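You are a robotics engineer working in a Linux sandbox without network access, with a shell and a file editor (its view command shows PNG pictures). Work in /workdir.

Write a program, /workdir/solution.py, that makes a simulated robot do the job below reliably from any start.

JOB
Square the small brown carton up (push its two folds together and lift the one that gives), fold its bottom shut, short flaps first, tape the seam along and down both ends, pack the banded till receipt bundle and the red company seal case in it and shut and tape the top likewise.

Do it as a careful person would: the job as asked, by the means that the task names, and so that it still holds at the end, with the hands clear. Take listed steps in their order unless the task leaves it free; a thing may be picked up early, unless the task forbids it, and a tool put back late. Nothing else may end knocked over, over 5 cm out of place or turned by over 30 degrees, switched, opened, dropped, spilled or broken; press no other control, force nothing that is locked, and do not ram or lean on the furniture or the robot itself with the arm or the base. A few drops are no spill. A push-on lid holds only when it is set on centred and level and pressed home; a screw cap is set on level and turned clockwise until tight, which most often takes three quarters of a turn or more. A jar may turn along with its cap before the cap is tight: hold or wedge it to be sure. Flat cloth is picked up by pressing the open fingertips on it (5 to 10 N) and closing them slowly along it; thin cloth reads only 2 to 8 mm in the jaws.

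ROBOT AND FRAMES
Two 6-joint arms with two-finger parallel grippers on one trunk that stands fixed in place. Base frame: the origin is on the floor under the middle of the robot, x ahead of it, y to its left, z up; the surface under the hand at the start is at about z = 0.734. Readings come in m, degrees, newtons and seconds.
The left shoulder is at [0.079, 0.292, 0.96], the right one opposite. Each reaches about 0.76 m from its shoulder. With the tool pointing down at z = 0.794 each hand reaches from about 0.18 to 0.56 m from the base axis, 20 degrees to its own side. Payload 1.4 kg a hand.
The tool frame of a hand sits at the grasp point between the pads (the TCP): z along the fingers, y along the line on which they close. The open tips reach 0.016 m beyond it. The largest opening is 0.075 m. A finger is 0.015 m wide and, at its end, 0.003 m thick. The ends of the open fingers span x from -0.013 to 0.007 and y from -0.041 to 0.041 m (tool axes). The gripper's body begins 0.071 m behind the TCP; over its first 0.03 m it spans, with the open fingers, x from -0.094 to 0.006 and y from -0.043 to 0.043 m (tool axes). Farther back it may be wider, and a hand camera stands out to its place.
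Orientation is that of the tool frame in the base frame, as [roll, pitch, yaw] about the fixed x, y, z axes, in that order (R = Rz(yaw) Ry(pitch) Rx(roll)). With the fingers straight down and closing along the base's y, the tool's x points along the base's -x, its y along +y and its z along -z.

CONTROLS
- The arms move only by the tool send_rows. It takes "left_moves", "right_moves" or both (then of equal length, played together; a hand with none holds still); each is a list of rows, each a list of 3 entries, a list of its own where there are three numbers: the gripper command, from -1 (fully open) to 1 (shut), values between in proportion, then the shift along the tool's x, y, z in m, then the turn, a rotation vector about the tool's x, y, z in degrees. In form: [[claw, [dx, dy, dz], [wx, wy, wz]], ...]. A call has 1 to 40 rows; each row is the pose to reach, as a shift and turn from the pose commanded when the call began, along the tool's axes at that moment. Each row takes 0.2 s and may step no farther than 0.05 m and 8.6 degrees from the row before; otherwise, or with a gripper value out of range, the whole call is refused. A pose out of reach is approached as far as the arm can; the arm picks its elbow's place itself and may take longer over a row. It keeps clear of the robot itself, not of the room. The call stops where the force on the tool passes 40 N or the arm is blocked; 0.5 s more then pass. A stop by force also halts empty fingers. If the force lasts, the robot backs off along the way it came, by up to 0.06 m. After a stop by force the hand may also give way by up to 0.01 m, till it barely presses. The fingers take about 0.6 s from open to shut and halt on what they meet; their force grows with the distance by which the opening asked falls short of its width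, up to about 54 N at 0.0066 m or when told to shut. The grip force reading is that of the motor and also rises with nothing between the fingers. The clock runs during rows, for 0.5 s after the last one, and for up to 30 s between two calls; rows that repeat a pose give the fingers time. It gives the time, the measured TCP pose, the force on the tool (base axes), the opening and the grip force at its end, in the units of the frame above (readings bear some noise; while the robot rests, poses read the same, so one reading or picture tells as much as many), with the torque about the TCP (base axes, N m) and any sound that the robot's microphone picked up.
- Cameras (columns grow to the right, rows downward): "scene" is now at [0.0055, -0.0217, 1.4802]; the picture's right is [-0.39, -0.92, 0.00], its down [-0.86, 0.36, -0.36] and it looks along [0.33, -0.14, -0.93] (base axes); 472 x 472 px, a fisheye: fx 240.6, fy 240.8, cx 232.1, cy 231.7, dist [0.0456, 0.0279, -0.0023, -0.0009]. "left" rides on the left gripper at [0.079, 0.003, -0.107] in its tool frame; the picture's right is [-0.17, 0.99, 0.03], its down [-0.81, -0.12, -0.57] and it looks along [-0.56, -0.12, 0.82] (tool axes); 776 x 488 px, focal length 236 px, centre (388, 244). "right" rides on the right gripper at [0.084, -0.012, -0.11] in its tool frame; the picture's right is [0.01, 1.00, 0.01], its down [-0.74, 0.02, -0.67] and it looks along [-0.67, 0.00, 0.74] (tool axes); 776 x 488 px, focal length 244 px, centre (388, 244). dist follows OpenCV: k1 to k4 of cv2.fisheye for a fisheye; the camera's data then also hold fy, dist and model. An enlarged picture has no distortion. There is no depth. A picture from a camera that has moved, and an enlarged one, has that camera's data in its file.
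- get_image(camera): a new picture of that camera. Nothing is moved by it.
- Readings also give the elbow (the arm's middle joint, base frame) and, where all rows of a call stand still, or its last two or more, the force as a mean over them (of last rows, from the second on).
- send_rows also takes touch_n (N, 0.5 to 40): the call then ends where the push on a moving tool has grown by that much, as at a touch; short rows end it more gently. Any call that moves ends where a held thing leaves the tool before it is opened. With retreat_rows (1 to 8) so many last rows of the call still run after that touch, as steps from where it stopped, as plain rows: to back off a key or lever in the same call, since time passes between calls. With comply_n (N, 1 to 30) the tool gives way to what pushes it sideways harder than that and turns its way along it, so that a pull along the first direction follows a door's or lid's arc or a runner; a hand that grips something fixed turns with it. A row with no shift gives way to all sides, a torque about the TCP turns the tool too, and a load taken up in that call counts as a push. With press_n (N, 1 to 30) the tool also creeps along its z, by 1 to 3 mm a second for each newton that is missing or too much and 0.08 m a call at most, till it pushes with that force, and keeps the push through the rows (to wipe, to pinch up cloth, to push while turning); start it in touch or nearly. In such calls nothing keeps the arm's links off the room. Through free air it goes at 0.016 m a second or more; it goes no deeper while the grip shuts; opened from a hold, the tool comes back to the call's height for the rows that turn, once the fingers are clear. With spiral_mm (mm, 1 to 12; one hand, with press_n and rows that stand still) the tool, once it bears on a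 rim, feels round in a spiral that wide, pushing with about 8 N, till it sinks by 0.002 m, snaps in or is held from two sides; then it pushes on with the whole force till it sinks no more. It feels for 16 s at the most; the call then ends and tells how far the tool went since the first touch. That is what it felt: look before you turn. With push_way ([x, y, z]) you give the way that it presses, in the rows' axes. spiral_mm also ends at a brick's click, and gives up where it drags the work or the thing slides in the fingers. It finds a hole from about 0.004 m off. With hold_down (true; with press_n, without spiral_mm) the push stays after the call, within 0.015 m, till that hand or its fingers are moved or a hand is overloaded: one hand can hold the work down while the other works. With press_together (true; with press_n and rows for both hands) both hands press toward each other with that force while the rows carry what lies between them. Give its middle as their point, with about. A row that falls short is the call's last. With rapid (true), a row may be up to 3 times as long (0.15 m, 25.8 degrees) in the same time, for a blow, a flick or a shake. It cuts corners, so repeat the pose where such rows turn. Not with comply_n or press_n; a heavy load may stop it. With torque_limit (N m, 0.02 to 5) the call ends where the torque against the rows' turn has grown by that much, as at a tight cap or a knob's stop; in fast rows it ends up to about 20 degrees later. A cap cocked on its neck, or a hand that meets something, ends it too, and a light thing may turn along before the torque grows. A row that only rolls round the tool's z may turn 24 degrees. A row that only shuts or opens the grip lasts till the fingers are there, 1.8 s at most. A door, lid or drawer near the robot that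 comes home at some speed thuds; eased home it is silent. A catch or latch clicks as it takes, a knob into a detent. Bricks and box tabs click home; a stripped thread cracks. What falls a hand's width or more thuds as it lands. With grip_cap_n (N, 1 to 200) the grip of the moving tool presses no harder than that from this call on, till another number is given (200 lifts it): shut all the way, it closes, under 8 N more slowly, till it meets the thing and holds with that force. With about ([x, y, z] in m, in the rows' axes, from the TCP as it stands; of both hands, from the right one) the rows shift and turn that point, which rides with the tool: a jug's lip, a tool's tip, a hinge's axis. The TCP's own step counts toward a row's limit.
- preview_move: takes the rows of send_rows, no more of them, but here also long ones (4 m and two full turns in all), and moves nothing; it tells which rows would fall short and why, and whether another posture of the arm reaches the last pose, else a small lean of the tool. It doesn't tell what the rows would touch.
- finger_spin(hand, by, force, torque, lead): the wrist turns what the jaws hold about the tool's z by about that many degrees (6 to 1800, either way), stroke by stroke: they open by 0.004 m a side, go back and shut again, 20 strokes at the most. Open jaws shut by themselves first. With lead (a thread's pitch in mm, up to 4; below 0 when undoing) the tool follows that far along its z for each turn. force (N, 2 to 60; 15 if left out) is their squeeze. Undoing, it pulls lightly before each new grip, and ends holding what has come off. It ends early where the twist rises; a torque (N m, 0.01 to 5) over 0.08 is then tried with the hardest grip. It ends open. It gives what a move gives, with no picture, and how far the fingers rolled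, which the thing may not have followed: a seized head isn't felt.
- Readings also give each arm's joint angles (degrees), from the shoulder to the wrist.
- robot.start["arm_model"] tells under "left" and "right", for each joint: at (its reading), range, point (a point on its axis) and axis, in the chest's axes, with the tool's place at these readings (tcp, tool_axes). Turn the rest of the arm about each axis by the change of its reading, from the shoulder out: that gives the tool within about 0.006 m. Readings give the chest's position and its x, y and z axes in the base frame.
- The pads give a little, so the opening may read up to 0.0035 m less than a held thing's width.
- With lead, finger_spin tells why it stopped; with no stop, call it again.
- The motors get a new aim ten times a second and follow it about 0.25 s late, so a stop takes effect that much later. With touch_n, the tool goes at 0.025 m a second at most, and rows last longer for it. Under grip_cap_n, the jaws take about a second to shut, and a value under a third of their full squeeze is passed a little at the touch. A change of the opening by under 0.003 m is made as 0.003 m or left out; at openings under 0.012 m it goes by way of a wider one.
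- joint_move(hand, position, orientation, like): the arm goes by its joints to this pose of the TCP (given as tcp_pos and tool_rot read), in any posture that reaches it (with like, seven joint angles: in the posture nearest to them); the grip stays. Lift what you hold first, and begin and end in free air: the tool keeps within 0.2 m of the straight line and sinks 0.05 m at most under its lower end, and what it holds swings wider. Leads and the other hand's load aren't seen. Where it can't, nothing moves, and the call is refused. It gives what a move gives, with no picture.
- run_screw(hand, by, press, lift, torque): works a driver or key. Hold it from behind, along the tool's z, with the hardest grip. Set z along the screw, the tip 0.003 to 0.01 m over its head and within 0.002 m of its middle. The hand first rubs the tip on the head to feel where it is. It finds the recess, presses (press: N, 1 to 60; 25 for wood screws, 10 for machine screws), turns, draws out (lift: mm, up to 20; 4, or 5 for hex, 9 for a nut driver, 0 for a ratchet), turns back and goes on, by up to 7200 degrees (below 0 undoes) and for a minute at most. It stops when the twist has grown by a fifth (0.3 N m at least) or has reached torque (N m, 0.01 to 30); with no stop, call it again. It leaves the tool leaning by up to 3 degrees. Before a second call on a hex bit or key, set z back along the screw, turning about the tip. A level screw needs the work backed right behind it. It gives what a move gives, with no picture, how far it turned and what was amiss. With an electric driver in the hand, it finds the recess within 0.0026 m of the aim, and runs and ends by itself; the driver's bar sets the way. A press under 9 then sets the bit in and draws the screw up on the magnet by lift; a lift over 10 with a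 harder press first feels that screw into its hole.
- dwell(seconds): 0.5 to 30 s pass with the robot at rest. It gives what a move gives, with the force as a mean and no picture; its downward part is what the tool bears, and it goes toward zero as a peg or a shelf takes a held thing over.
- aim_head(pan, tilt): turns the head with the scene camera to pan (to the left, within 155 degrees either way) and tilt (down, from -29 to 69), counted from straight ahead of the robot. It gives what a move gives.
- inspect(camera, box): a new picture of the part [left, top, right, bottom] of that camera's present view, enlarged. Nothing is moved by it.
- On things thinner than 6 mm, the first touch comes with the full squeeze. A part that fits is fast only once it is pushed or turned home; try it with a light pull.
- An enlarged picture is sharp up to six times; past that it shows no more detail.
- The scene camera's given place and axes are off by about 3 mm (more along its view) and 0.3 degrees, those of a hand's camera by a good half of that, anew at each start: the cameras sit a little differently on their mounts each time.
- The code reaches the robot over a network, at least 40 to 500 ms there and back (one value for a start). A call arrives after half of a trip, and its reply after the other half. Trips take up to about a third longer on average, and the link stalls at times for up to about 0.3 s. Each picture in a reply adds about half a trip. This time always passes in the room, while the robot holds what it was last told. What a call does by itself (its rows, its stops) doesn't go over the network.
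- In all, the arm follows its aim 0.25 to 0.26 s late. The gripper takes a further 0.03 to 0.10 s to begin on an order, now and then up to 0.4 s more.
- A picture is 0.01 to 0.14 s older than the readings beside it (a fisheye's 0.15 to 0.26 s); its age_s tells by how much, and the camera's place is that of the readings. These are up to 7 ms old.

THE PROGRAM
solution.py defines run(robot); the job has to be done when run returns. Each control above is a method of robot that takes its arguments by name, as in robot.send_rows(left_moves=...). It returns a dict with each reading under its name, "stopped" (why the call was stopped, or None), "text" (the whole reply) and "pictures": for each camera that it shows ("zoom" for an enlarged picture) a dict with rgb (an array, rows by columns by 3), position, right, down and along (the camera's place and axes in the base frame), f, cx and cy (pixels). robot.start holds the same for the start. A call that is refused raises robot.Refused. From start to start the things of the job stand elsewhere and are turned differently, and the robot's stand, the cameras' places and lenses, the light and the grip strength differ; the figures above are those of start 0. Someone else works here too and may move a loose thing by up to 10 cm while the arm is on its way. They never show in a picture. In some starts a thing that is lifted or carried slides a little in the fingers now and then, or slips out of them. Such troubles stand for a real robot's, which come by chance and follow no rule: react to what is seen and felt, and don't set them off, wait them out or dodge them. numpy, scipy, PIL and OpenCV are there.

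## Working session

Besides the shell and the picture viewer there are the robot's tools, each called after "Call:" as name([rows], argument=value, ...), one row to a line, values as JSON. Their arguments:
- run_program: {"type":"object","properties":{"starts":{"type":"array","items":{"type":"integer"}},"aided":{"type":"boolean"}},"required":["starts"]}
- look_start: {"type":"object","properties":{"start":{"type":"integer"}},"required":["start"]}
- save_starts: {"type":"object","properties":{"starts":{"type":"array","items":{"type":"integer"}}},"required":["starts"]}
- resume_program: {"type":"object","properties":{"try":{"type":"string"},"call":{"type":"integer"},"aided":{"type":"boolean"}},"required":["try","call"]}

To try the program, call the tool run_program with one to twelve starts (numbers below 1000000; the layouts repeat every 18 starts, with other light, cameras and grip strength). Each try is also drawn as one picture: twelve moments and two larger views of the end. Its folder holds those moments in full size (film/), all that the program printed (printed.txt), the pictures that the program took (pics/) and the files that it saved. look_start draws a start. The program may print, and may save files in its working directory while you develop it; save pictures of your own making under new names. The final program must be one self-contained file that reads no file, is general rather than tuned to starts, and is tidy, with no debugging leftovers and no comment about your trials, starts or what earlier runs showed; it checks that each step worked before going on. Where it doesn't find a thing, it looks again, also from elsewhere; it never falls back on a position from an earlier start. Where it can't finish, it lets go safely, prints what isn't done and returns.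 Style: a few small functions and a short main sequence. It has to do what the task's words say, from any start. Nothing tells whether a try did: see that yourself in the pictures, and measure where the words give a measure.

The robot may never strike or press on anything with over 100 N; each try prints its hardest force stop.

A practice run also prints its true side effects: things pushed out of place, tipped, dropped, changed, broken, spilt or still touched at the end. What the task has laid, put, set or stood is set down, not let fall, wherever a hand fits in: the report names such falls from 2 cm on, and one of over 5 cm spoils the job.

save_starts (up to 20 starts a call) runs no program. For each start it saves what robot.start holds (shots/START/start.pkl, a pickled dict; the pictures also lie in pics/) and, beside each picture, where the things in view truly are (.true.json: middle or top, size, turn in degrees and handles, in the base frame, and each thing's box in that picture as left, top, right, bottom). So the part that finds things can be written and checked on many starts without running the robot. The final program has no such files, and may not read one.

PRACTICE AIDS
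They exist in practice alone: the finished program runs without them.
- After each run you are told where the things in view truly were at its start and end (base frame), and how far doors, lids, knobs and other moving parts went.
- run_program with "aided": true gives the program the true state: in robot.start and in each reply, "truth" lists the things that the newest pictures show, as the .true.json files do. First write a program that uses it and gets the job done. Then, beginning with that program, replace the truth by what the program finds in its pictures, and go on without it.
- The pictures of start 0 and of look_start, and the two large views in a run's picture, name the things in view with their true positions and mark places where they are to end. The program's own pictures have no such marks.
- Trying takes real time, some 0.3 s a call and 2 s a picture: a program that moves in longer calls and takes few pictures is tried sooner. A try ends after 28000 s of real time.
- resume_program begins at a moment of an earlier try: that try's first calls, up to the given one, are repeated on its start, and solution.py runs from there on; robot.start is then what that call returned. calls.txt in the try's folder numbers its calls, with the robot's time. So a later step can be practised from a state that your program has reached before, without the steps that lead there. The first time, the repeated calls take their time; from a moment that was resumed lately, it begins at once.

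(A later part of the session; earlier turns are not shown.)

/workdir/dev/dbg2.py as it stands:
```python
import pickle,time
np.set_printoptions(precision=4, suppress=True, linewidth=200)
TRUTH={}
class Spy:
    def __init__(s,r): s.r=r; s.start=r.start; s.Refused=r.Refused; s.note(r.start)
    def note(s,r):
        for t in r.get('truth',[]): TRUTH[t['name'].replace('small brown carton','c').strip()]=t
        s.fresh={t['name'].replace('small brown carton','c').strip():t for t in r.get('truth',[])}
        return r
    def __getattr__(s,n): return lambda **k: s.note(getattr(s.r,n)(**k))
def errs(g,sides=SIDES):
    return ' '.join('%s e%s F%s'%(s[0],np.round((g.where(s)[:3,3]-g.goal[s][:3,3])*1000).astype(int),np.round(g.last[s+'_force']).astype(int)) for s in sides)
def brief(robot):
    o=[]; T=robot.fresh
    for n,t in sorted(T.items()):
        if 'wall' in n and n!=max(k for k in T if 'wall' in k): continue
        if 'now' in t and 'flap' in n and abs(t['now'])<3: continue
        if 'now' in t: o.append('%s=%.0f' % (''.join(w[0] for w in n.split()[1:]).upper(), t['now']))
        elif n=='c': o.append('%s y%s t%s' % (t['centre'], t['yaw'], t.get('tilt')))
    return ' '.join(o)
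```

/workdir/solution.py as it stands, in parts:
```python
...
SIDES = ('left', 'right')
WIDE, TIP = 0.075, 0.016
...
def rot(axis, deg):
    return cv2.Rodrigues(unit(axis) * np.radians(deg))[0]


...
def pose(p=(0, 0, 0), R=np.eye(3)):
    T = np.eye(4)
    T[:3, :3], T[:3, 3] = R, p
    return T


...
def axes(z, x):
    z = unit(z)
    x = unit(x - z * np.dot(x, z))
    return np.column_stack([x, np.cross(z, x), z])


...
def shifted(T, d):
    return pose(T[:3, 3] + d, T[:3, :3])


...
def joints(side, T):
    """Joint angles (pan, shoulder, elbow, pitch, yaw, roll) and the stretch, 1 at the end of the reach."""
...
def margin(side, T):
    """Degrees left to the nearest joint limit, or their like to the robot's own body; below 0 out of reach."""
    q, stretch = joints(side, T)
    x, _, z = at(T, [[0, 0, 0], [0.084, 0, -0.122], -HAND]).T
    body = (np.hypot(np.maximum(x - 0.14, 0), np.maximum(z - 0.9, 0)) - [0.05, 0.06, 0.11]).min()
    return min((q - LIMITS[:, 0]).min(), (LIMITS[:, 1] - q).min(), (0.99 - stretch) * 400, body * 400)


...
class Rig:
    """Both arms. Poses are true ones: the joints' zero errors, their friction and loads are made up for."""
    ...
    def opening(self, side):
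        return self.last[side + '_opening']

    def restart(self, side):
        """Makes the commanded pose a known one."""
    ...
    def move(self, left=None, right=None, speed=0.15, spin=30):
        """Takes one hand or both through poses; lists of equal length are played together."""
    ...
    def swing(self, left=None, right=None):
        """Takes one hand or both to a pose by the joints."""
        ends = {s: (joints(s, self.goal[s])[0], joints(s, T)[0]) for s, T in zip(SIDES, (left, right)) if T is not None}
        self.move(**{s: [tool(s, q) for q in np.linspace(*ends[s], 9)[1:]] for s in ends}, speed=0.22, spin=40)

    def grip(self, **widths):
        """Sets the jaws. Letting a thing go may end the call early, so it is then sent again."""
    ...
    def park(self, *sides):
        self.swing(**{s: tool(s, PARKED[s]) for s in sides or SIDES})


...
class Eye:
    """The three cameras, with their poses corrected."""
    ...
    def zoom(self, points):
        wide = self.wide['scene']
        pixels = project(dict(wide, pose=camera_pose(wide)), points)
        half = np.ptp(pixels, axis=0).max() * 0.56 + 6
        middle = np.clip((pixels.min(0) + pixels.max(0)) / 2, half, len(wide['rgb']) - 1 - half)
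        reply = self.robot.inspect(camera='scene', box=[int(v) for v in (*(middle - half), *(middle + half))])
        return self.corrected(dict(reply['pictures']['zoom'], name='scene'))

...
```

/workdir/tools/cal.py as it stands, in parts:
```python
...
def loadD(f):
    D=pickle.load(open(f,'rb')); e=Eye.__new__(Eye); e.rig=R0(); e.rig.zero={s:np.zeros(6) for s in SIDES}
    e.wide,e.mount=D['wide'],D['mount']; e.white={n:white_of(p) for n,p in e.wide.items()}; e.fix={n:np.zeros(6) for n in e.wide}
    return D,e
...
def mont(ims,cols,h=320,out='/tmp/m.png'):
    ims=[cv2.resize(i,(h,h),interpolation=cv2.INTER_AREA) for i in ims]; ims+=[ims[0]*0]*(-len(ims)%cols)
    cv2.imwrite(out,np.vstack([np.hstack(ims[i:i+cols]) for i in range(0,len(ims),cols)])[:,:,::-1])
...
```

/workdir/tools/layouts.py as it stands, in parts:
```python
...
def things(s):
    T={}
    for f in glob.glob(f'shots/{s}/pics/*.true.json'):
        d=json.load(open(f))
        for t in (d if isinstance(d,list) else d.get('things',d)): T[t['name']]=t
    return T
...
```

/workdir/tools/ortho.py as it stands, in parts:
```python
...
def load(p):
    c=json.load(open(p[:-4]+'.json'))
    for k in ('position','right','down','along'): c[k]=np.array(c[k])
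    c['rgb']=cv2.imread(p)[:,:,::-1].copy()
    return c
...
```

```bash
cd /workdir && for f in gunlib e13 e16 e17 e18; do echo "=== $f"; cat dev/$f.py; done; cat tools/layouts.py tools/cal.py tools/cal4.py b.sh z.sh; cat dev/c2.py
```

```text
=== gunlib
z0=0.736; GUNINFO=False
ROLLER=np.array([.1415,-.051,.029])
def hold(beta,flip,x=-.05):
    b=np.radians(beta); z=-Z*np.cos(b)+X*np.sin(b)
    return pose(np.array([x,-.018,.028]),axes(z,flip*X))
def gun(p,t,th):
    a=np.radians(th); return pose(p,axes(np.cross(Z,t),-t*np.cos(a)-Z*np.sin(a)))@pose(-ROLLER)
def on_flap(hinge,n,w,a,b,op=0,r=.053,beta=25):
    k=np.cross(Z,n); A,B=rot(k,a),rot(k,b)
    R=B@rot(np.cross(Z,w),-beta)@axes(-Z,-w)
    return pose(hinge+A@Z*r-R[:,2]*.016+B@n*op/2,R)
=== e13
z0=0.736; GUNINFO=True
ROLLER=np.array([.1415,-.051,.029])
def hold(beta,flip,x=-.05):
    b=np.radians(beta); z=-Z*np.cos(b)+X*np.sin(b)
    return pose(np.array([x,-.018,.028]),axes(z,flip*X))
def gun(p,t,th):
    a=np.radians(th); return pose(p,axes(np.cross(Z,t),-t*np.cos(a)-Z*np.sin(a)))@pose(-ROLLER)
def run(robot):
    g=rig12(robot); c=np.array([.385,-.043,.863]); G=pose([.381,-.451,z0],rot(Z,17)); R=['right']
    B=pose([.383,-.038,.863],rot(Z,-43)); u,v=B[:3,0],B[:3,1]
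    g.move(left=loaded('left',g.goal['left'],-Z*4),grips=dict(left=OPEN))
    H=hold(0,-1,-.07)
    g.swing(right=shifted(G@H,Z*.08),grips=dict(right=claw(.06)),speed=.25,spin=40)
    g.move(right=G@H,speed=.08); g.move(grips=dict(right=SHUT),rest=2); print(errs(g,R),g.opening('right')); look(g,G[:3,3])
    g.move(right=[shifted(turned(G@H,G[:3,3],Z,a),Z*.003) for a in np.linspace(0,55,8)]); print(errs(g,R))
    G=turned(G,G[:3,3],Z,55)
    g.move(grips=dict(right=claw(.06))); g.move(right=shifted(G@H,Z*.08)); look(g,G[:3,3])
    if hasattr(g,'seen'):
        t=truth(g.seen)['red tape gun']; G=pose([*t['centre'][:2],z0],rot(Z,t['yaw']))
    H=hold(25,1)
    g.swing(right=shifted(G@H,Z*.08),spin=40)
    g.move(right=G@H,speed=.08); g.move(grips=dict(right=SHUT),rest=2); print(errs(g,R),g.opening('right')); look(g,G[:3,3])
    g.move(right=shifted(G@H,Z*.12),speed=.08); print(errs(g,R),g.last['right_torque']); look(g,G[:3,3]+Z*.1)
    U=lambda s,d,th: gun(at(B,[s,0,.053+d]),-u,th)@H
    g.swing(right=U(.2,0,90)); print(errs(g,R),g.last['right_torque']); look(g,at(B,[.1,0,.1]))
    g.move(right=U(.15,-.04,90)); print(errs(g),g.last['right_torque']); look(g,at(B,[.1,0,.1]))
    print((g.where('right')@inv(H)@pose([0,0,.029]))[:3,3])
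    if hasattr(g,'seen'): print(truth(g.seen)['red tape gun'])
=== e16
def run(robot):
    g=rig12(robot); R=['right']; g.grip.update(left=OPEN,right=SHUT)
    B=pose([.383,-.038,.863],rot(Z,-43)); u,v=B[:3,0],B[:3,1]
    H=hold(25,1); g.load['right']=(3.7,at(inv(H),[.02,0,.025]))
    def U(s,d,th,fu=0,fz=0):
        p=at(B,[s,-.006,.053+d-.002]); return loaded('right',gun(p,-u,th)@H,u*fu+Z*fz,p)
    def step(seq,pic=False,speed=.03):
        g.move(right=seq,speed=speed,rest=2); G=inv(B)@g.where('right')@inv(H); T=truth(g.last); tr=''
        if 'red tape gun' in T:
            c=at(inv(B),T['red tape gun']['centre']); h=at(inv(B),T['red tape gun']['handles'][0]); x=unit(c-h); y=unit(np.cross(-Y,x))
            tr=((c+x*.1294-y*.0767)*1000-[0,0,53]).round()
        print(heard(g)[6:],(at(G,ROLLER)*1000-[0,0,53]).round(),tr,'th%.0f'%np.degrees(np.arctan2(-G[2,0],G[0,0])))
        if pic: g.zoom(at(B,[0,0,.05]),.18) if hasattr(robot,'inspect') else 0
        return 'snap' in heard(g)
    P=on_flap(at(B,[-.06,0,.054]),v,u,0,0,r=0,beta=30)
    g.move(left=loaded('left',P,-Z*12),right=U(.145,-.05,92))
    step([U(.119,-.05,92),U(.119,-.05,92,-3)]); step([U(.119,-.012,92,-3)]); step([U(.122,-.008,92)],speed=.06); step([U(.122,.018,92),U(.105,.018,90)]); step([U(.105,.012,90,0,-4)])
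    step([U(.06,.012,88,0,-4)],True)
    Q=on_flap(at(B,[-.05,.058,.054]),-v,u,0,-35,r=0,beta=35)
    g.move(left=[shifted(P,Z*.02),shifted(Q,Z*.03)],grips=dict(left=SHUT)); g.move(left=[Q,loaded('left',Q,-Z*10,at(Q,[0,0,.016]))],speed=.05)
    step([U(0,.012,75,0,-4),U(-.10,.012,50,0,-4)]); step([U(-.105,.018,48),U(-.128,.018,45),U(-.128,-.008,42)],speed=.06)
    for f in (.5,1,2,3): step([U(-.119,-.008,42,f)])
    for d in (-.02,-.035,-.05,-.06): step([U(-.119,d,42,3)],d<-.04)
    for th in range(48,90,6):
        if step([U(-.119,-.055,th,3)]): break
    step([U(-.13,-.05,60),U(-.13,.04,70),U(.17,.06,90)],True,.1); brief(g.last)
    g.move(left=[Q,shifted(Q,Z*.06)]); g.swing(left=links('left',np.array([50,0,100,75,0,0.]))[1])
    G=pose([.394,-.456,z0],rot(Z,71)); g.swing(right=shifted(G@H,Z*.1)); g.move(right=G@H,speed=.05); g.load['right']=None; g.move(right=G@H); g.move(grips=dict(right=claw(.06))); g.move(right=shifted(G@H,Z*.1)); look(g,G[:3,3])
=== e17
yaw=[0]
def run(robot):
    g=rig12(robot); R=['right']; g.grip.update(left=OPEN,right=SHUT)
    B=pose([.383,-.038,.863],rot(Z,-43)); u,v=B[:3,0],B[:3,1]
    H=hold(25,1); g.load['right']=(3.7,at(inv(H),[.02,0,.025]))
    def U(s,d,th,fu=0,fz=0):
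        p=at(B,[s,-.006,.053+d-.002]); return loaded('right',gun(p,-rot(Z,yaw[0])@u,th)@H,u*fu+Z*fz,p)
    def step(seq,pic=False,speed=.03):
        g.move(right=seq,speed=speed,rest=2); G=inv(B)@g.where('right')@inv(H); T=truth(g.last); tr=''
        if 'red tape gun' in T:
            c=at(inv(B),T['red tape gun']['centre']); h=at(inv(B),T['red tape gun']['handles'][0]); x=unit(c-h); y=unit(np.cross(-Y,x))
            tr=((c+x*.1294-y*.0767)*1000-[0,0,53]).round()
        print(heard(g)[6:],(at(G,ROLLER)*1000-[0,0,53]).round(),tr,'th%.0f'%np.degrees(np.arctan2(-G[2,0],G[0,0])))
        if pic: g.zoom(at(B,[0,0,.05]),.18) if hasattr(robot,'inspect') else 0
        return 'snap' in heard(g)
    Q=on_flap(at(B,[-.05,.058,.054]),-v,u,0,-35,r=0,beta=35); g.grip['left']=SHUT
    g.move(left=loaded('left',Q,-Z*12,at(Q,[0,0,.016])),right=U(-.128,-.015,42))
    for f in (1,3,4,5,6): step([U(-.119,-.015,42,f)]); print('   ',f,(g.force('right')@B[:3,:3]).round(1),truth(g.last).get('red tape gun',{}).get('yaw'))
    step([U(-.119,-.03,42,6)],True)
    step([U(-.128,-.03,42)]); yaw[0]=-9
    for f in (1,2,3,4): step([U(-.119,-.04,42,f)]); print('   ',f,(g.force('right')@B[:3,:3]).round(1),truth(g.last).get('red tape gun',{}).get('yaw'))
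    for d in (-.06,-.08,-.01): step([U(-.119,d,35,4)])
    step([U(-.13,-.0,50),U(-.13,.04,70),U(.17,.06,90)],True,.1); brief(g.last)
=== e18
def run(robot):
    g=rig12(robot); c=np.array([.382,-.039,.863])
    def S(al=0,foot=.077,out=0,up=0,F=0,yaw=-43,pitch=None):
        o=[]; B=pose(c,rot(Z,yaw)); u,v=B[:3,0],B[:3,1]
        for s,sg in zip(SIDES,(-1,1)):
            p=at(B,[sg*(.107+out),foot,-.127+up])+rot(-u,al)@(-v*.132+Z*.16)
            R=rot(-u,min(al,50)*.6-30)@rot(v,sg*33)@axes(-Z,-v)
            T=pose(p-R[:,2]*.016-R[:,1]*np.sign(R[:,1]@u)*sg*.0375,R)
            o.append(loaded(s,T,-sg*u*F+Z*F*.12,p))
        return o
    def both(seq,**k):
        g.move([h[0] for h in seq],[h[1] for h in seq],**k); print(errs(g),heard(g)); look(g,c)
    g.swing(*S(out=.02,up=.06),grips=dict(left=OPEN,right=OPEN),spin=40)
    both([S(out=.02),S(),S(F=4)],speed=.05)
    both([S(a,np.interp(a,[0,50],[.077,-.06]),up=.012,F=4,yaw=-43-a*.8) for a in (0,12,25,38,50)],speed=.05)
    both([S(a,-.06,F=4,yaw=-83) for a in (50,60,70)],speed=.05)
    both([S(a,-.06,F=4,yaw=-83) for a in (80,90)],speed=.05)
    both([S(90,-.06,yaw=-83),S(90,-.06,out=.025,yaw=-83),S(90,-.06,out=.04,up=.04,yaw=-83)],speed=.05)
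import json,glob,numpy as np,cv2,sys
sys.path.insert(0,'tools'); from ortho import *
S=.0032
def things(s):
    T={}
    for f in glob.glob(f'shots/{s}/pics/*.true.json'):
        d=json.load(open(f))
        for t in (d if isinstance(d,list) else d.get('things',d)): T[t['name']]=t
    return T
def px(p): return np.stack([(0.55-p[...,1])/S,(0.95-p[...,0])/S],-1).astype(np.int32)
def rect(c,yaw,x0,x1,y0,y1):
    a=np.radians(yaw); R=np.array([[np.cos(a),-np.sin(a)],[np.sin(a),np.cos(a)]])
    return np.array([[x0,y0],[x1,y0],[x1,y1],[x0,y1]])@R.T+c[:2]
if __name__=='__main__':
  ims=[]
  for s in range(18):
    o=ortho(load(f'shots/{s}/pics/000_scene.png'),0.73,s=S); T=things(s); o=(o*.75).astype(np.uint8)
    for x in (.2,.4,.6): cv2.line(o,(0,int((0.95-x)/S)),(500,int((0.95-x)/S)),(200,200,200),1)
    for y in (-0.3,0,0.3): cv2.line(o,(int((0.55-y)/S),0),(int((0.55-y)/S),400),(200,200,200),1)
    for n,t in T.items():
        if n=='small brown carton': r=rect(t['centre'],t['yaw'],-.105,.255,-.125,.125)
        elif 'foot_top_z' in t: a,b=np.array(t['size'][:2])/2; r=rect(t['centre'],t['yaw'],-a,a,-b,b)
        else: continue
        cv2.polylines(o,[px(r)],True,(255,255,0),1)
    cv2.putText(o,str(s),(5,25),0,0.9,(255,255,0),2); ims.append(o)
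  ims+= [ims[0]*0]*2
  cv2.imwrite('/tmp/m.png',np.vstack([np.hstack(ims[i:i+4]) for i in range(0,20,4)])[:,:,::-1])
import sys,pickle,glob; sys.path+=['.']
from solution import *
class R0: pass
def loadD(f):
    D=pickle.load(open(f,'rb')); e=Eye.__new__(Eye); e.rig=R0(); e.rig.zero={s:np.zeros(6) for s in SIDES}
    e.wide,e.mount=D['wide'],D['mount']; e.white={n:white_of(p) for n,p in e.wide.items()}; e.fix={n:np.zeros(6) for n in e.wide}
    return D,e
def draw(p,pieces,colour=None,reach=6):
    im=p['rgb'].copy()
    if colour is not None:
        s=colour(p); im=(im*(.55+.45*s[...,None])).astype(np.uint8)
        for t in edges(p,s,pieces,reach)[2]: cv2.circle(im,tuple(np.round(t).astype(int)),1,(0,255,255),-1)
    w,n=outline(p,pieces)
    for t in project(p,w@np.vstack(pieces)): cv2.circle(im,tuple(np.round(t).astype(int)),1,(255,0,255),-1)
    return im
def mont(ims,cols,h=320,out='/tmp/m.png'):
    ims=[cv2.resize(i,(h,h),interpolation=cv2.INTER_AREA) for i in ims]; ims+=[ims[0]*0]*(-len(ims)%cols)
    cv2.imwrite(out,np.vstack([np.hstack(ims[i:i+cols]) for i in range(0,len(ims),cols)])[:,:,::-1])
if __name__=='__main__':
    D,e=loadD(sys.argv[1]); place,sh=calibrate(e.rig,e,D['pics'],D['place0']); print(D['pics'][1]['rgb'].shape)
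    mont([draw(e.corrected(p),flat_carton(place),brown) for p in D['pics']],5,380)
import sys; sys.path+=['tools']
from cal import *
from scipy.sparse import lil_matrix
np.set_printoptions(precision=2)
def gparts(side,q):
    def U(q):
        c=np.cos(np.radians([q[1], q[1] + q[2] - BEND, q[1] + q[2] + q[3]])); e,p,w=np.cumsum(c*[UPPER,FORE,WRIST]); T=tool(side,q)
        return 9.8*np.array([1.2*e+.75*p+.4*w+.75*at(T,[-.035,0,-.105])[2],.0075*T[2,0],.0075*T[2,2]])
    return -np.array([(U(q+d)-U(q-d))/np.radians(2) for d in np.eye(6)])
S=[]
for f in sys.argv[1:]:
    D,e=loadD(f); place,sh=calibrate(e.rig,e,D['pics'],D['place0']); c=D['truth']['c']
    true=np.r_[np.array(c['centre'])+rot(Z,c['yaw'])@X*.075-Z*.002,c['yaw']]
    for s in SIDES:
        V=[e.corrected(p) for p in D['pics'] if p['name']==s]; F=[edges(v,brown(v),flat_carton(place),8) for v in V]
        Q=[joints(s,camera_pose(p)@inv(e.mount[s]))[0] for p in V]; S.append((s,V,F,Q,[gparts(s,q) for q in Q],true,e.mount[s],e.rig.zero[s]))
names='b1 b23 b456 d23 c2 c3 cw comx comz su sv bias'.split(); n=len(names)
def one(i,k,x):
    s,V,F,Q,G,true,mount,_=S[i]
    P=[at(lying(true+[*x[12:15]/1000,x[15]],2),np.vstack(FLAT)*(1+np.array([k[9]/180,0,k[10]/126])))]; o=[]
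    for p,fo,q,g in zip(V,F,Q,G):
        g=g@[1,k[7],k[8]]; d=p['dir']
        z=x[:6]+g*[0,k[4]/10,k[5]/10,k[6],k[6],k[6]]+np.tanh(g/.03)*[0,k[1],k[1],k[2],k[2],k[2]]+d*[-k[0],k[3],k[3],0,0,0]
        o.append(misses(dict(p,pose=tool(s,q+z)@mount@nudge(x[6:12])),P,fo)+k[11])
    return np.concatenate(o+[x[6:16]/[1.2,1.2,1.2,.12,.12,.12,.3,.3,.3,.2]*.3]*100)
def err(x): return np.concatenate([one(i,x[:n],x[n+16*i:n+16*i+16]) for i in range(len(S))]+[x[:n]*.1])
x0=np.concatenate([[.2,.2,.2,0,.8,.8,.6,0,0,0,0,0]]+[np.r_[s[-1],np.zeros(10)] for s in S])
L=[len(one(i,x0[:n],x0[n+16*i:n+16*i+16])) for i in range(len(S))]
def jac(x):
    J=np.zeros((sum(L)+n,len(x))); a=0
    for i,l in enumerate(L):
        idx=np.r_[:n,n+16*i:n+16*i+16]; y=x[idx]; f0=one(i,y[:n],y[n:])
        for j,c in enumerate(idx):
            y2=y.copy(); y2[j]+=1e-4; J[a:a+l,c]=(one(i,y2[:n],y2[n:])-f0)/1e-4
        a+=l
    J[a:,:n]=np.eye(n)*.1; return J
r=least_squares(err,x0,jac,loss='cauchy',f_scale=.7,x_scale='jac',max_nfev=25); x=r.x
print(round(r.cost),np.median(abs(r.fun)),dict(zip(names,x[:n].round(2).tolist()))); print(x[n:].reshape(-1,16))
#!/bin/bash
# b.sh part1 part2 ... : concatenates dev parts into solution.py
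cd /workdir; : > solution.py; for p in "$@"; do cat dev/$p.py >> solution.py; echo >> solution.py; done; python3 -c "import solution"
#!/bin/bash
# z.sh cols scale lastN [run-dir] : montage of the last N zoom pictures of the latest run
cd /workdir; d=${4:-$(ls -dt runs/*/ | head -1)}; tools/mont.py /tmp/m.png $1 $2 $(ls -v $d/pics/*zoom.png | tail -n $3)
def run(robot):
    robot=Spy(robot); g=Rig(robot); g.park(); eye=Eye(g); D={}; rng=np.random.default_rng(0)
    D['over']=o=eye.picture(); sc,place=search(o,brown,flat_carton,[.4,-.1,.73,-90],range(-85,90,5))
    P=[eye.zoom(np.vstack(flat_carton(place)))]
    for s in SIDES:
        for T in survey_poses(eye,s,place,10):
            d=rng.choice([-1,1],6); q=joints(s,T)[0]
            for sg in (1,-1):
                g.swing(**{s:tool(s,q-sg*d*4)}); g.swing(**{s:T}); P.append(dict(eye.picture(s),dir=d*sg,F=g.last[s+'_force'],M=g.last[s+'_torque'],q=g.last[s+'_joint angles'] if s+'_joint angles' in g.last else None))
        g.park(s)
    D['pics']=P; D['place0']=place; D['wide']=eye.wide; D['mount']=eye.mount
    for n,r in (('outgoing goods tray',.15),('red tape gun',.15),('banded till receipt bundle',.07),('red company seal case',.07)):
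        if n in TRUTH: D[n]=eye.zoom(np.array(TRUTH[n]['centre'])+np.array([[r,r,0],[-r,-r,0],[r,-r,0],[-r,r,0]]))
    D['truth']=dict(TRUTH)
    pickle.dump(D,open('D.pkl','wb'))
```

```bash
cd /workdir && python3 tools/layouts.py && python3 -c "
import json
d=json.load(open('shots/12/pics/000_scene.true.json'))
for t in (d if isinstance(d,list) else d.get('things',d)): print(t)
"
```

```text
{'name': 'small brown carton', 'centre': [0.396, 0.0, 0.738], 'size': [0.21, 0.101, 0.004], 'yaw': -90.0, 'tilt': 0, 'foot_top_z': [0.736, 0.74]}
{'name': 'banded till receipt bundle', 'centre': [0.459, 0.316, 0.761], 'size': [0.121, 0.052, 0.041], 'yaw': 58.0, 'tilt': 0, 'foot_top_z': [0.74, 0.782], 'box': [120, 247, 152, 276]}
{'name': 'small brown carton inside', 'top': [0.352, 0.0, 0.815], 'size': [0.198, 0.138], 'yaw': -90.0}
{'name': 'red company seal case', 'centre': [0.366, 0.337, 0.755], 'size': [0.097, 0.035, 0.029], 'yaw': 81.0, 'tilt': 0, 'foot_top_z': [0.74, 0.769], 'box': [114, 278, 141, 292]}
{'name': 'red tape gun', 'centre': [0.381, -0.451, 0.765], 'size': [0.307, 0.125, 0.058], 'yaw': 17.0, 'tilt': 0, 'foot_top_z': [0.736, 0.794], 'handles': [[0.296, -0.495, 0.765]], 'box': [314, 231, 367, 308]}
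{'name': 'small brown carton right wall', 'centre': [0.397, -0.18, 0.741], 'moves': 'turns', 'axis': [-1.0, 0.0, 0.0], 'pivot': [0.397, -0.105, 0.74], 'now': 2.0, 'shut_open': [90.0, 0.0]}
{'name': 'small brown carton right bottom flap', 'centre': [0.312, -0.18, 0.741], 'handles': [[0.282, -0.156, 0.74]], 'moves': 'turns', 'axis': [0.0, 1.0, -0.03], 'pivot': [0.35, -0.18, 0.741], 'now': -0.0, 'shut_open': [90.0, 0.0]}
{'name': 'small brown carton right top flap', 'centre': [0.482, -0.18, 0.741], 'handles': [[0.512, -0.18, 0.741]], 'moves': 'turns', 'axis': [0.0, -1.0, 0.03], 'pivot': [0.444, -0.18, 0.741], 'now': -0.0, 'shut_open': [90.0, 0.0]}
{'name': 'small brown carton back wall', 'centre': [0.397, -0.15, 0.747], 'moves': 'turns', 'axis': [-1.0, 0.0, 0.0], 'pivot': [0.397, -0.255, 0.745], 'now': 178.0, 'shut_open': [90.0, 0.0], 'box': [230, 259, 292, 288]}
{'name': 'small brown carton back bottom flap', 'centre': [0.308, -0.15, 0.747], 'handles': [[0.278, -0.184, 0.747]], 'moves': 'turns', 'axis': [0.0, -1.0, 0.0], 'pivot': [0.346, -0.15, 0.747], 'now': 0.0, 'shut_open': [90.0, 0.0], 'box': [234, 284, 295, 309]}
{'name': 'small brown carton back top flap', 'centre': [0.486, -0.149, 0.747], 'handles': [[0.515, -0.149, 0.747]], 'moves': 'turns', 'axis': [0.0, 1.0, 0.0], 'pivot': [0.447, -0.15, 0.747], 'now': 0.0, 'shut_open': [90.0, 0.0], 'box': [230, 244, 285, 262]}
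{'name': 'outgoing goods tray', 'centre': [0.437, 0.282, 0.742], 'size': [0.267, 0.236, 0.012], 'yaw': 104.0, 'tilt': 0, 'foot_top_z': [0.736, 0.749], 'box': [112, 236, 185, 308]}
```

View /tmp/m.png

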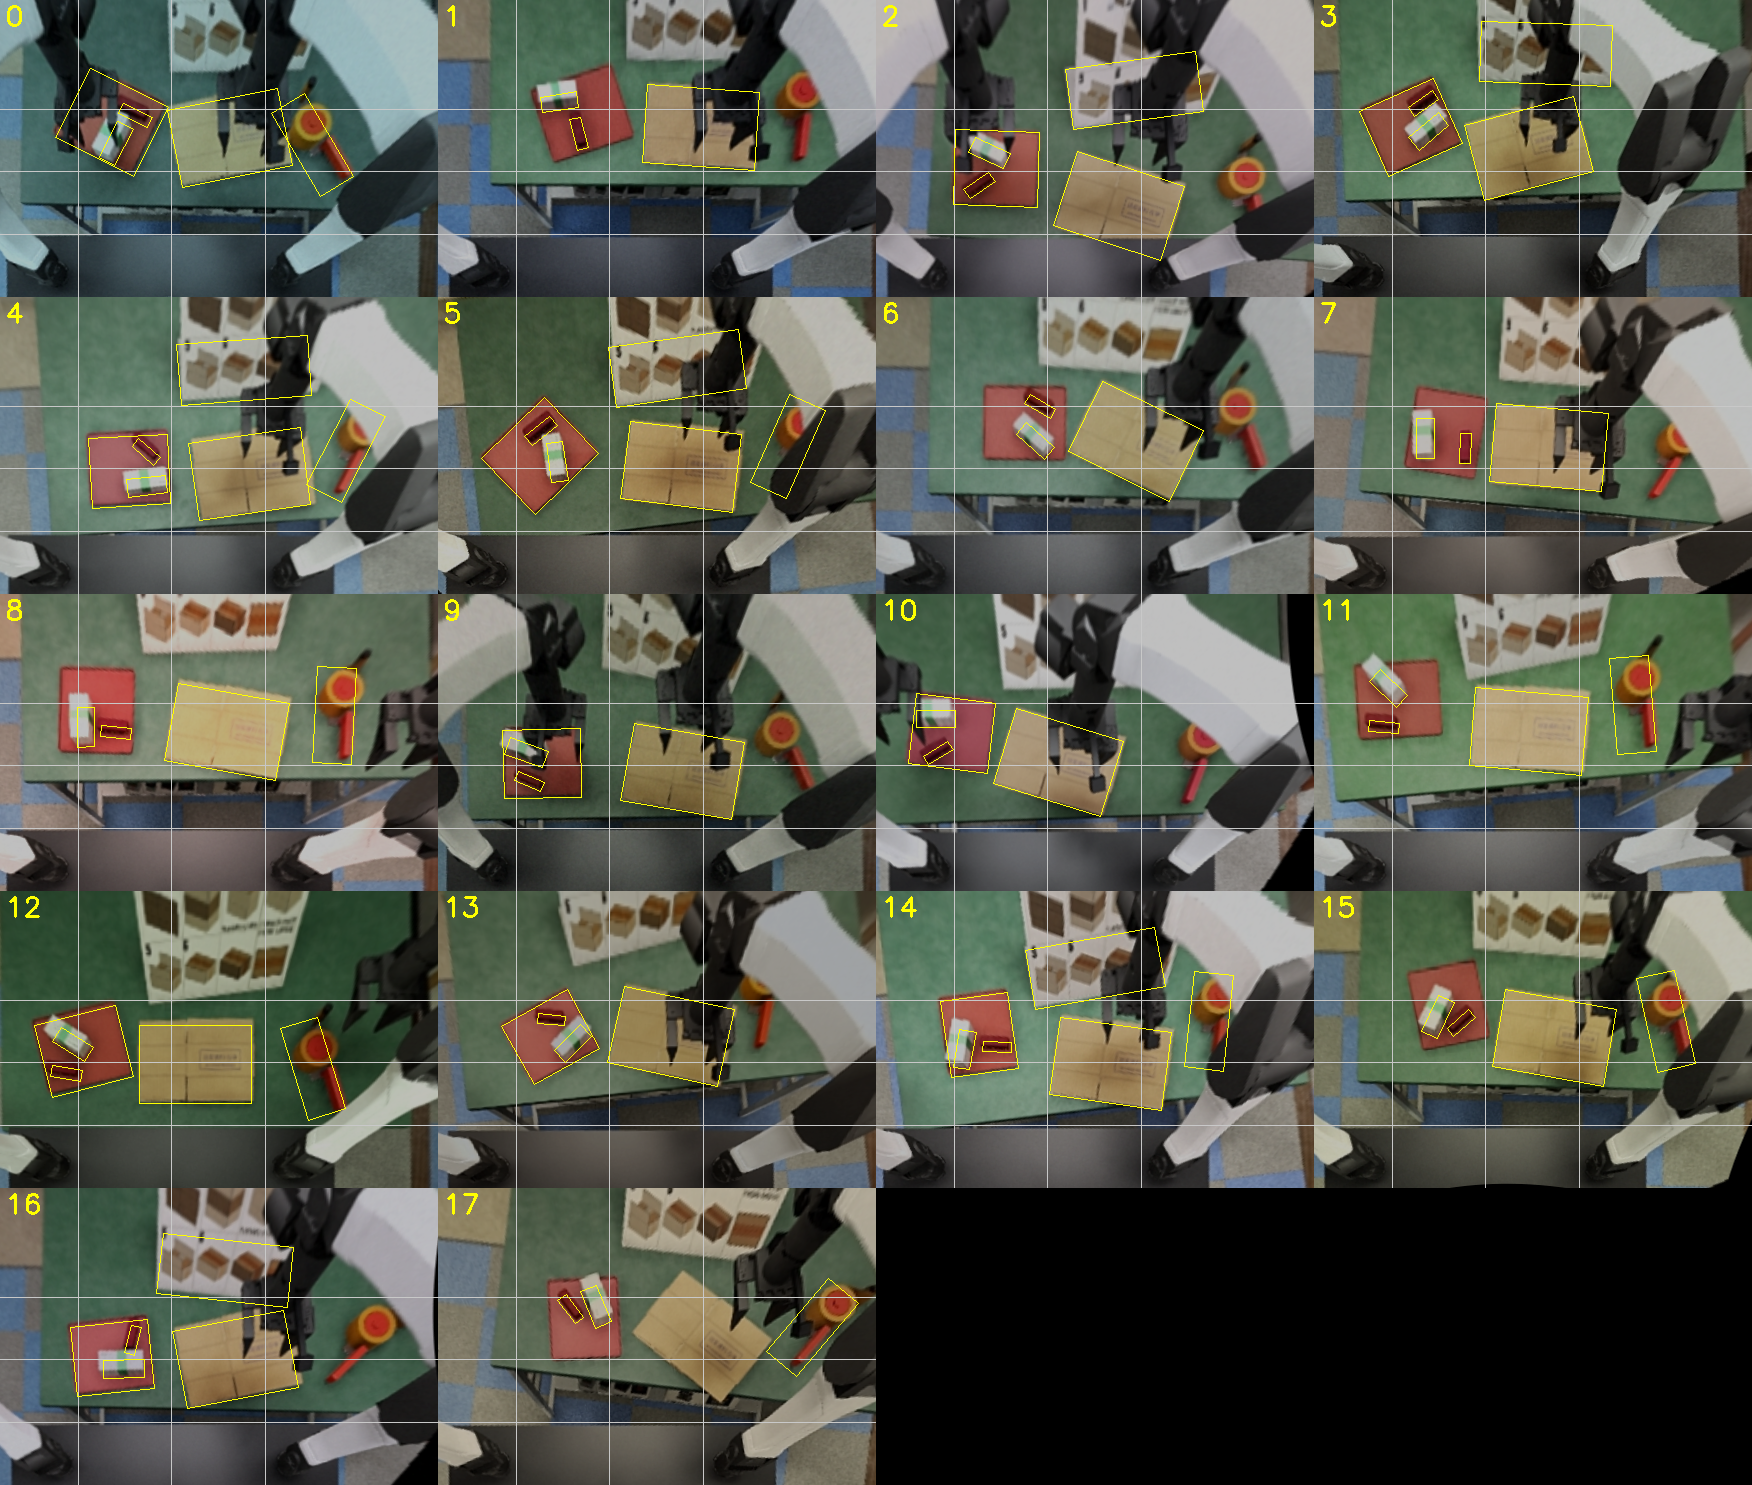

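```bash
cd /workdir && cat > /tmp/v.py <<'E'
import sys; sys.path+=['tools']
from cal import *
ims=[]
for s in (10,12):
    D,e=loadD(f'runs/048_start{s}/D.pkl')
    ims+=[D['over']['rgb']]+[D[n]['rgb'] for n in ('outgoing goods tray','red tape gun','banded till receipt bundle','red company seal case') if n in D]
    print([ (k,v) for k,v in D['truth'].items() if 'leaf' in k or 'instr' in k])
mont(ims,5,380)
E
python3 /tmp/v.py; ls shots; python3 - <<'E'
import sys; sys.path+=['/workdir/tools']
import os; os.chdir('/workdir')
from layouts import *
for s in range(18):
    T=things(s)
    print(s,[(k[:8],v['centre'],v['size'],v['yaw']) for k,v in T.items() if 'carton' not in k and 'gun' not in k and 'bundle' not in k and 'seal' not in k and 'tray' not in k], T.get('small brown carton',{}).get('size'))
E
```

```text
[('carton leaflet', {'name': 'carton leaflet', 'centre': [0.739, -0.068, 0.87], 'size': [0.42, 0.193, 0.265], 'yaw': -89.0, 'tilt': 0, 'foot_top_z': [0.737, 1.003]})]
[('carton leaflet', {'name': 'carton leaflet', 'centre': [0.698, -0.124, 0.869], 'size': [0.42, 0.193, 0.265], 'yaw': -82.0, 'tilt': 0, 'foot_top_z': [0.736, 1.002]})]
0
1
10
11
12
13
14
15
16
17
2
3
4
5
6
7
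8
9
0 [] [0.21, 0.101, 0.004]
1 [] [0.21, 0.101, 0.004]
2 [] [0.21, 0.101, 0.004]
3 [] [0.21, 0.101, 0.004]
4 [] [0.21, 0.101, 0.004]
5 [] [0.21, 0.101, 0.004]
6 [] [0.21, 0.101, 0.004]
7 [] [0.21, 0.101, 0.004]
8 [] [0.21, 0.101, 0.004]
9 [] [0.21, 0.101, 0.004]
10 [] [0.21, 0.101, 0.004]
11 [] [0.21, 0.101, 0.004]
12 [] [0.21, 0.101, 0.004]
13 [] [0.21, 0.101, 0.004]
14 [] [0.21, 0.101, 0.004]
15 [] [0.21, 0.101, 0.004]
16 [] [0.21, 0.101, 0.004]
17 [] None
```

View /tmp/m.png

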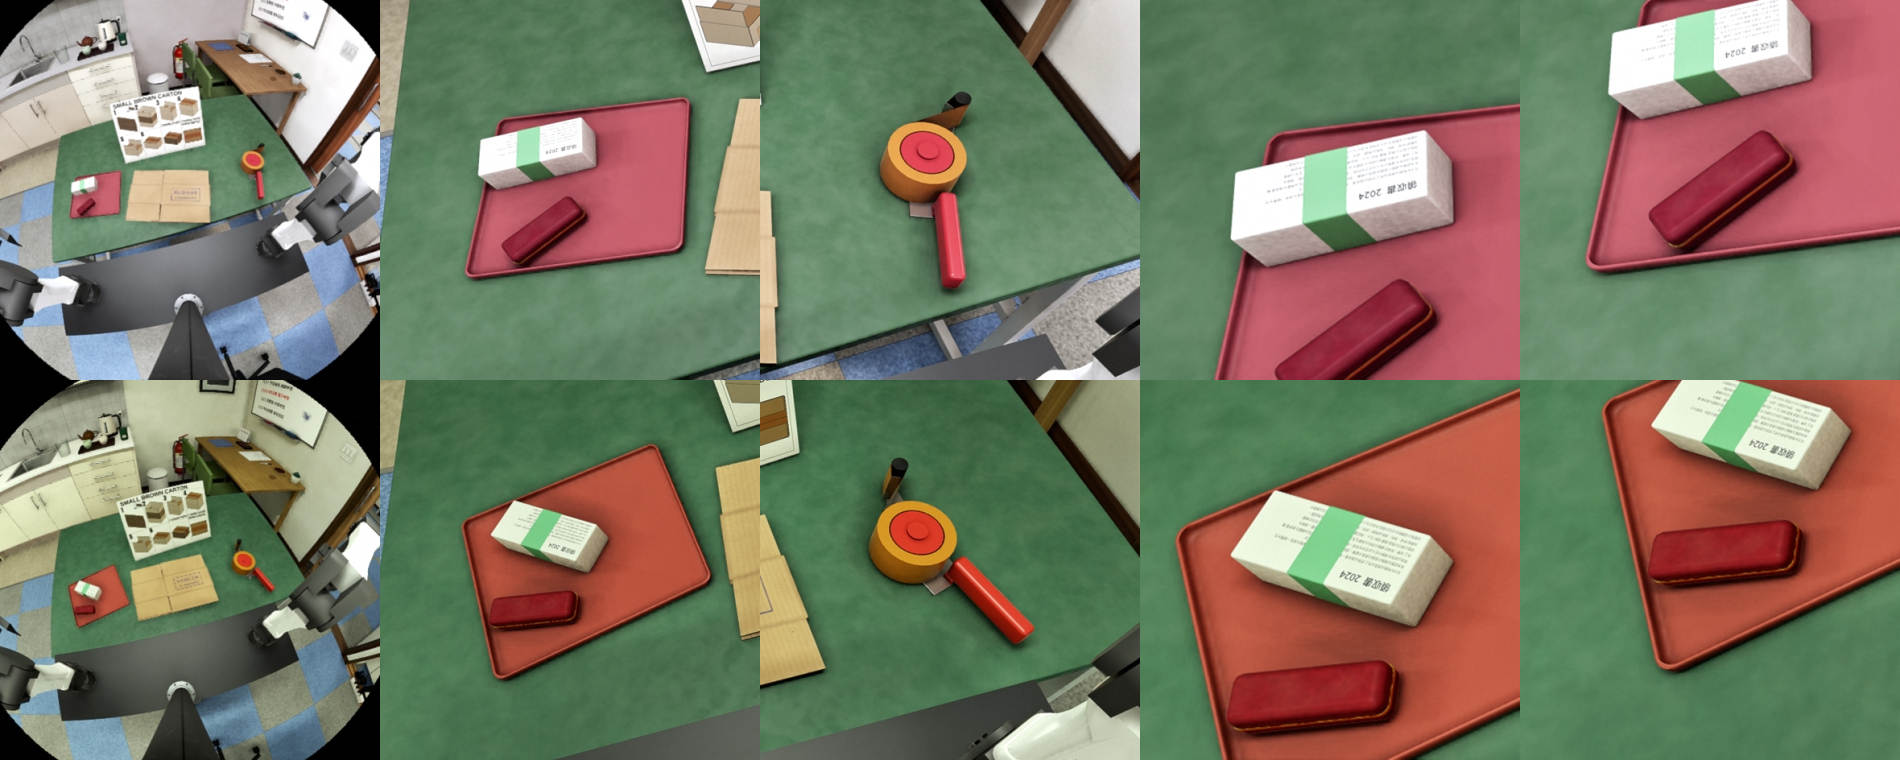

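```bash
cd /workdir && cat >> dev/dbg2.py <<'E'
def rig12(robot):
    g=Rig(robot); g.zero={'left':np.array([-.4,2,-3.8,4.8,2.1,3.1]),'right':np.array([-1.8,.8,-.4,1.4,2.8,-3.6])}
    for s in SIDES:
        g.jaws[s]=min(max(g.opening(s),0),WIDE) if g.last[s+'_grip_force']<3 else 0
        g.restart(s)
    return g
E
cat > dev/e20.py <<'E'
def hand(point, w, pitch=0, lean=0):
    R = rot(w, lean) @ rot(np.cross(w, Z), pitch) @ axes(-Z, -w)
    return pose(point - R[:, 2] * TIP, R)
def pinch(B,sg,a,s=-.085,beta=45,r=.055):
    return B@hand([s,sg*.077,.0505]+rot(X,sg*a)@Z*r,X,beta,sg*a)
def down(B,h=0,pitch=-45):
    return B@hand(np.array([-.055,-.02,.043+h]),X,pitch)
def run(robot):
    robot=Spy(robot); g=rig12(robot); eye=Eye(g); c=np.array([.383,-.049,.863]); pts=c+np.array([[.2,.2,0],[-.2,-.2,0]])
    def look(tag=''):
        eye.zoom(pts); print(tag,errs(g),brief(robot)); t=TRUTH['c']; R=rot(Z,t['yaw']); return pose(t['centre']+R[:,1]*.075,R)
    g.move(*[shifted(g.goal[s],Z*.07) for s in SIDES]); g.jaws.update(left=.04,right=0); g.park(); B=look()
    g.swing(right=down(B,.11)); g.move(right=down(B),speed=.06); look('down')
    g.swing(left=shifted(pinch(B,1,0),Z*.05)); g.move(left=pinch(B,1,0),speed=.06); g.grip(left=0); look('pinch')
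    g.move(left=[pinch(B,1,a) for a in (12,24,36)],spin=20); look('36')
    g.move(right=[down(B,.03),shifted(down(B,.11),B[:3,0]*.08)],speed=.08); g.park('right'); look('away')
    g.move(left=[pinch(B,1,a) for a in (46,58,25)],spin=20); g.grip(left=.03); g.move(left=pinch(B,1,25,r=.12)); B=look('free')
    g.jaws['left']=.04; g.move(left=[shifted(pinch(B,-1,0),Z*.06),pinch(B,-1,0)]); g.grip(left=0)
    for a in (15,25,35,46,58,25):
        g.move(left=pinch(B,-1,a),spin=20); print(a,'%.2f'%(np.array(g.last['left_torque'])@B[:3,0]),brief(robot))
    g.grip(left=.03); g.move(left=pinch(B,-1,25,r=.12)); B=look('free')
E
./b.sh geo eye dbg2 e20 && python3 - <<'E'
from solution import *
for c in ([.383,-.049],[.45,-.15],[.48,-.2],[.36,-.15]):
  for yaw in (-35,-45,-55,-65):
    B=pose([*c,.863],rot(Z,yaw)); B2=pose([*c,.79],rot(Z,yaw))
    print(c,yaw,joints('right',down(B))[0].round(),[round(margin('right',down(b,h))) for b in (B,B2) for h in (0,.11)],[round(margin('left',pinch(b,sg,a))) for b in (B,B2) for sg in (1,-1) for a in (0,58)])
E
```

```text
[0.383, -0.049] -35 [24. 50. 67. 90. 37. 49.] [-2, -26, 10, -9] [32, 7, 19, 7, 14, -18, -11, -6]
[0.383, -0.049] -45 [23. 44. 78. 79. 41. 60.] [9, -14, 22, 2] [42, 9, 19, 15, 28, -17, -9, 5]
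[0.383, -0.049] -55 [23. 37. 89. 66. 44. 73.] [22, -1, 35, 15] [55, 11, 22, 25, 44, -14, -3, 18]
[0.383, -0.049] -65 [23. 31. 99. 53. 45. 87.] [31, 13, 31, 28] [57, 14, 27, 21, 59, -8, 7, 21]
[0.45, -0.15] -35 [  9.  66.  38. 111.  29.  34.] [-23, -47, -10, -33] [52, 21, 27, 28, 40, 2, 6, 21]
[0.45, -0.15] -45 [ 8. 58. 54. 99. 34. 43.] [-11, -44, 0, -19] [63, 22, 30, 38, 55, 4, 12, 32]
[0.45, -0.15] -55 [ 7. 50. 67. 88. 39. 53.] [0, -25, 12, -7] [59, 26, 37, 33, 71, 8, 21, 33]
[0.45, -0.15] -65 [ 6. 43. 78. 76. 42. 64.] [12, -11, 24, 5] [47, 31, 46, 25, 66, 15, 33, 25]
[0.48, -0.2] -35 [  3.  79.  14. 126.  26.  29.] [-38, -49, -30, -41] [51, 26, 12, 38, 52, 12, 17, 33]
[0.48, -0.2] -45 [  1.  72.  27. 116.  31.  37.] [-28, -46, -13, -39] [44, 31, 31, 46, 66, 15, 24, 44]
[0.48, -0.2] -55 [  0.  60.  49. 101.  36.  46.] [-13, -42, 0, -21] [31, 34, 44, 35, 54, 19, 33, 35]
[0.48, -0.2] -65 [-0. 52. 63. 88. 40. 56.] [0, -26, 12, -7] [11, 40, 51, 26, 33, 26, 45, 26]
[0.36, -0.15] -35 [11. 40. 86. 88. 31. 36.] [0, -23, 12, -7] [26, 2, 19, 3, 6, -22, -11, -15]
[0.36, -0.15] -45 [10. 36. 93. 81. 35. 45.] [7, -15, 20, 0] [35, 7, 19, 8, 19, -21, -11, -4]
[0.36, -0.15] -55 [  9.  31. 101.  73.  39.  55.] [15, -7, 29, 8] [48, 8, 19, 18, 35, -19, -9, 9]
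[0.36, -0.15] -65 [  8.  25. 109.  63.  43.  67.] [25, 2, 40, 18] [61, 10, 23, 29, 52, -15, -1, 24]
```

```bash
cd /workdir && python3 - <<'E'
s=open('dev/e20.py').read()
s=s.replace("np.array([-.055,-.02,.043+h]),X,pitch)","np.array([-.055,.02,.043+h]),rot(Z,-22)@X,pitch)")
s=s.replace("g.swing(right=down(B,.11)); g.move(right=down(B),speed=.06)","g.swing(right=down(B,.11,-25)); g.move(right=[down(B,.05),down(B)],speed=.06)")
s=s.replace("[down(B,.03),shifted(down(B,.11),B[:3,0]*.08)]","[down(B,.02),shifted(down(B,.04),B[:3,0]*.04-B[:3,1]*.015),shifted(down(B,.11,-30),B[:3,0]*.08-B[:3,1]*.03)]")
open('dev/e20.py','w').write(s)
E
./b.sh geo eye dbg2 e20
```

```text
(no output)
```

Call:
resume_program(try="025_start12", call=123, aided=true)

```text
start 12: the program ran to its end; ended at 441 s after 39 calls; force stops 0; side effects: none; picture: runs/049_start12/film.png
truly, at the start (base frame, m): small brown carton middle [0.396, 0.0, 0.738], turned -90.0 degrees; banded till receipt bundle middle [0.459, 0.316, 0.761], turned 58.0 degrees; small brown carton inside top [0.352, 0.0, 0.815], turned -90.0 degrees; red company seal case middle [0.366, 0.337, 0.755], turned 81.0 degrees; red tape gun middle [0.381, -0.451, 0.765], turned 17.0 degrees; small brown carton right wall middle [0.397, -0.18, 0.741], turned to 2.0 degrees (shut 90.0, open 0.0); small brown carton right bottom flap middle [0.312, -0.18, 0.741], turned to -0.0 degrees (shut 90.0, open 0.0); small brown carton right top flap middle [0.482, -0.18, 0.741], turned to -0.0 degrees (shut 90.0, open 0.0); small brown carton back wall middle [0.397, -0.15, 0.747], turned to 178.0 degrees (shut 90.0, open 0.0); small brown carton back bottom flap middle [0.308, -0.15, 0.747], turned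 to 0.0 degrees (shut 90.0, open 0.0); small brown carton back top flap middle [0.486, -0.149, 0.747], turned to 0.0 degrees (shut 90.0, open 0.0); outgoing goods tray middle [0.437, 0.282, 0.742], turned 104.0 degrees
truly, at the end (base frame, m): small brown carton middle [0.251, -0.224, 0.863], turned -48.0 degrees; banded till receipt bundle middle [0.462, 0.329, 0.761], turned 56.0 degrees; small brown carton inside top [0.308, -0.173, 0.907], turned -48.0 degrees; red company seal case middle [0.37, 0.353, 0.755], turned 80.0 degrees; small brown carton back bottom flap middle [0.358, -0.127, 0.95], turned to 14.5 degrees (shut 90.0, open 0.0); small brown carton left bottom flap middle [0.261, -0.121, 0.917], turned to 78.8 degrees (shut 90.0, open 0.0); small brown carton left wall middle [0.236, -0.094, 0.863], turned to 89.9 degrees (shut 90.0, open 0.0); small brown carton back wall middle [0.365, -0.121, 0.863], turned to 90.1 degrees (shut 90.0, open 0.0); small brown carton front bottom flap middle [0.252, -0.224, 0.952], turned to 1.0 degrees (shut 90.0, open 0.0); small brown carton right bottom flap middle [0.355, -0.224, 0.917], turned to 79.1 degrees (shut 90.0, open 0.0); small brown carton left top flap middle [0.237, -0.094, 0.778], turned to 1.3 degrees (shut 90.0, open 0.0); small brown carton back top flap middle [0.364, -0.121, 0.774], turned to 1.2 degrees (shut 90.0, open 0.0); small brown carton right wall middle [0.38, -0.251, 0.863], turned to 89.9 degrees (shut 90.0, open 0.0); small brown carton front top flap middle [0.252, -0.224, 0.774], turned to 1.4 degrees (shut 90.0, open 0.0); small brown carton right top flap middle [0.38, -0.251, 0.778], turned to 0.4 degrees (shut 90.0, open 0.0); red tape gun middle [0.381, -0.451, 0.765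], turned 17.0 degrees
truly, parts that move: small brown carton right wall turns from 90 (shut) to 0 (open) degrees: 2 at the start, 2 to 135 on the way, 89.9 at the end; small brown carton right bottom flap turns from 90 (shut) to 0 (open) degrees: -0 at the start, -0.1 to 137.6 on the way, 79.1 at the end; small brown carton right top flap turns from 90 (shut) to 0 (open) degrees: -0 at the start, -0.1 to 0.4 on the way, 0.4 at the end; small brown carton back wall turns from 90 (shut) to 0 (open) degrees: 178 at the start, 45 to 178 on the way, 90.1 at the end; small brown carton back bottom flap turns from 90 (shut) to 0 (open) degrees: 0 at the start, -34.8 to 34.3 on the way, 14.5 at the end; small brown carton back top flap turns from 90 (shut) to 0 (open) degrees: 0 at the start, 0 to 8.2 on the way, 1.2 at the end; small brown carton left wall turns from 90 (shut) to 0 (open) degrees: 2 at the start, 2 to 135 on the way, 89.9 at the end; small brown carton left bottom flap turns from 90 (shut) to 0 (open) degrees: 0 at the start, -0.7 to 138.8 on the way, 78.8 at the end
 l e[ 1 -1  2] F[4 3 2] r e[0 0 3] F[ 2 -4  4] [0.329, -0.103, 0.863] y-45.0 t90
down l e[ 1 -1  2] F[4 3 4] r e[-1  2  9] F[-2  1  6] [0.329, -0.102, 0.863] y-44.0 t90 BBF=-12 LBF=93 RBF=106 RW=88
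pinch l e[-1 -2 -3] F[0 0 3] r e[-1  2  8] F[-1  0  6] [0.327, -0.105, 0.863] y-45.0 t90 LBF=93 RBF=106 RW=89
36 l e[1 2 3] F[1 2 7] r e[-1  2  8] F[-1  0  5] [0.328, -0.103, 0.863] y-44.0 t90 BBF=34 LBF=94 RBF=108 RW=89
away l e[ 2 -2  5] F[1 1 5] r e[0 1 3] F[ 3 -4  5] [0.327, -0.104, 0.864] y-45.0 t89 BBF=34 LBF=82 RBF=88 RW=88
free l e[ 0 -2  2] F[ 2  2 -4] r e[-1  0  2] F[ 4 -4  5] [0.321, -0.103, 0.863] y-46.0 t90 BBF=22 LBF=77 RBF=88 RW=88
15 0.47 [0.332, -0.098, 0.875] y-46.0 t94 BBF=16 FBF=9 LBF=77 RBF=82 RW=89
25 1.01 [0.345, -0.093, 0.884] y-43.0 t97 BBF=13 FBF=14 LBF=78 RBF=78 RW=90
35 1.52 [0.375, -0.082, 0.893] y-37.0 t101 BBF=13 BTF=7 FBF=14 LBF=78 RBF=78 RW=90
46 0.98 [0.368, -0.12, 0.927] y-45.0 t113 BBF=14 BTF=8 FBF=15 LBF=78 RBF=79 RW=90
58 0.66 [0.357, -0.128, 0.944] y-47.0 t123 BBF=14 BTF=7 FBF=15 LBF=79 RBF=79 RW=90
25 -0.23 [0.319, -0.142, 0.925] y-50.0 t115 BBF=14 BTF=8 LBF=79 RBF=79 RW=90
free l e[1 0 6] F[-2 -3 -4] r e[-1  0  2] F[ 5 -4  5] [0.251, -0.224, 0.863] y-48.0 t90 BBF=14 LBF=79 RBF=79 RW=90
```

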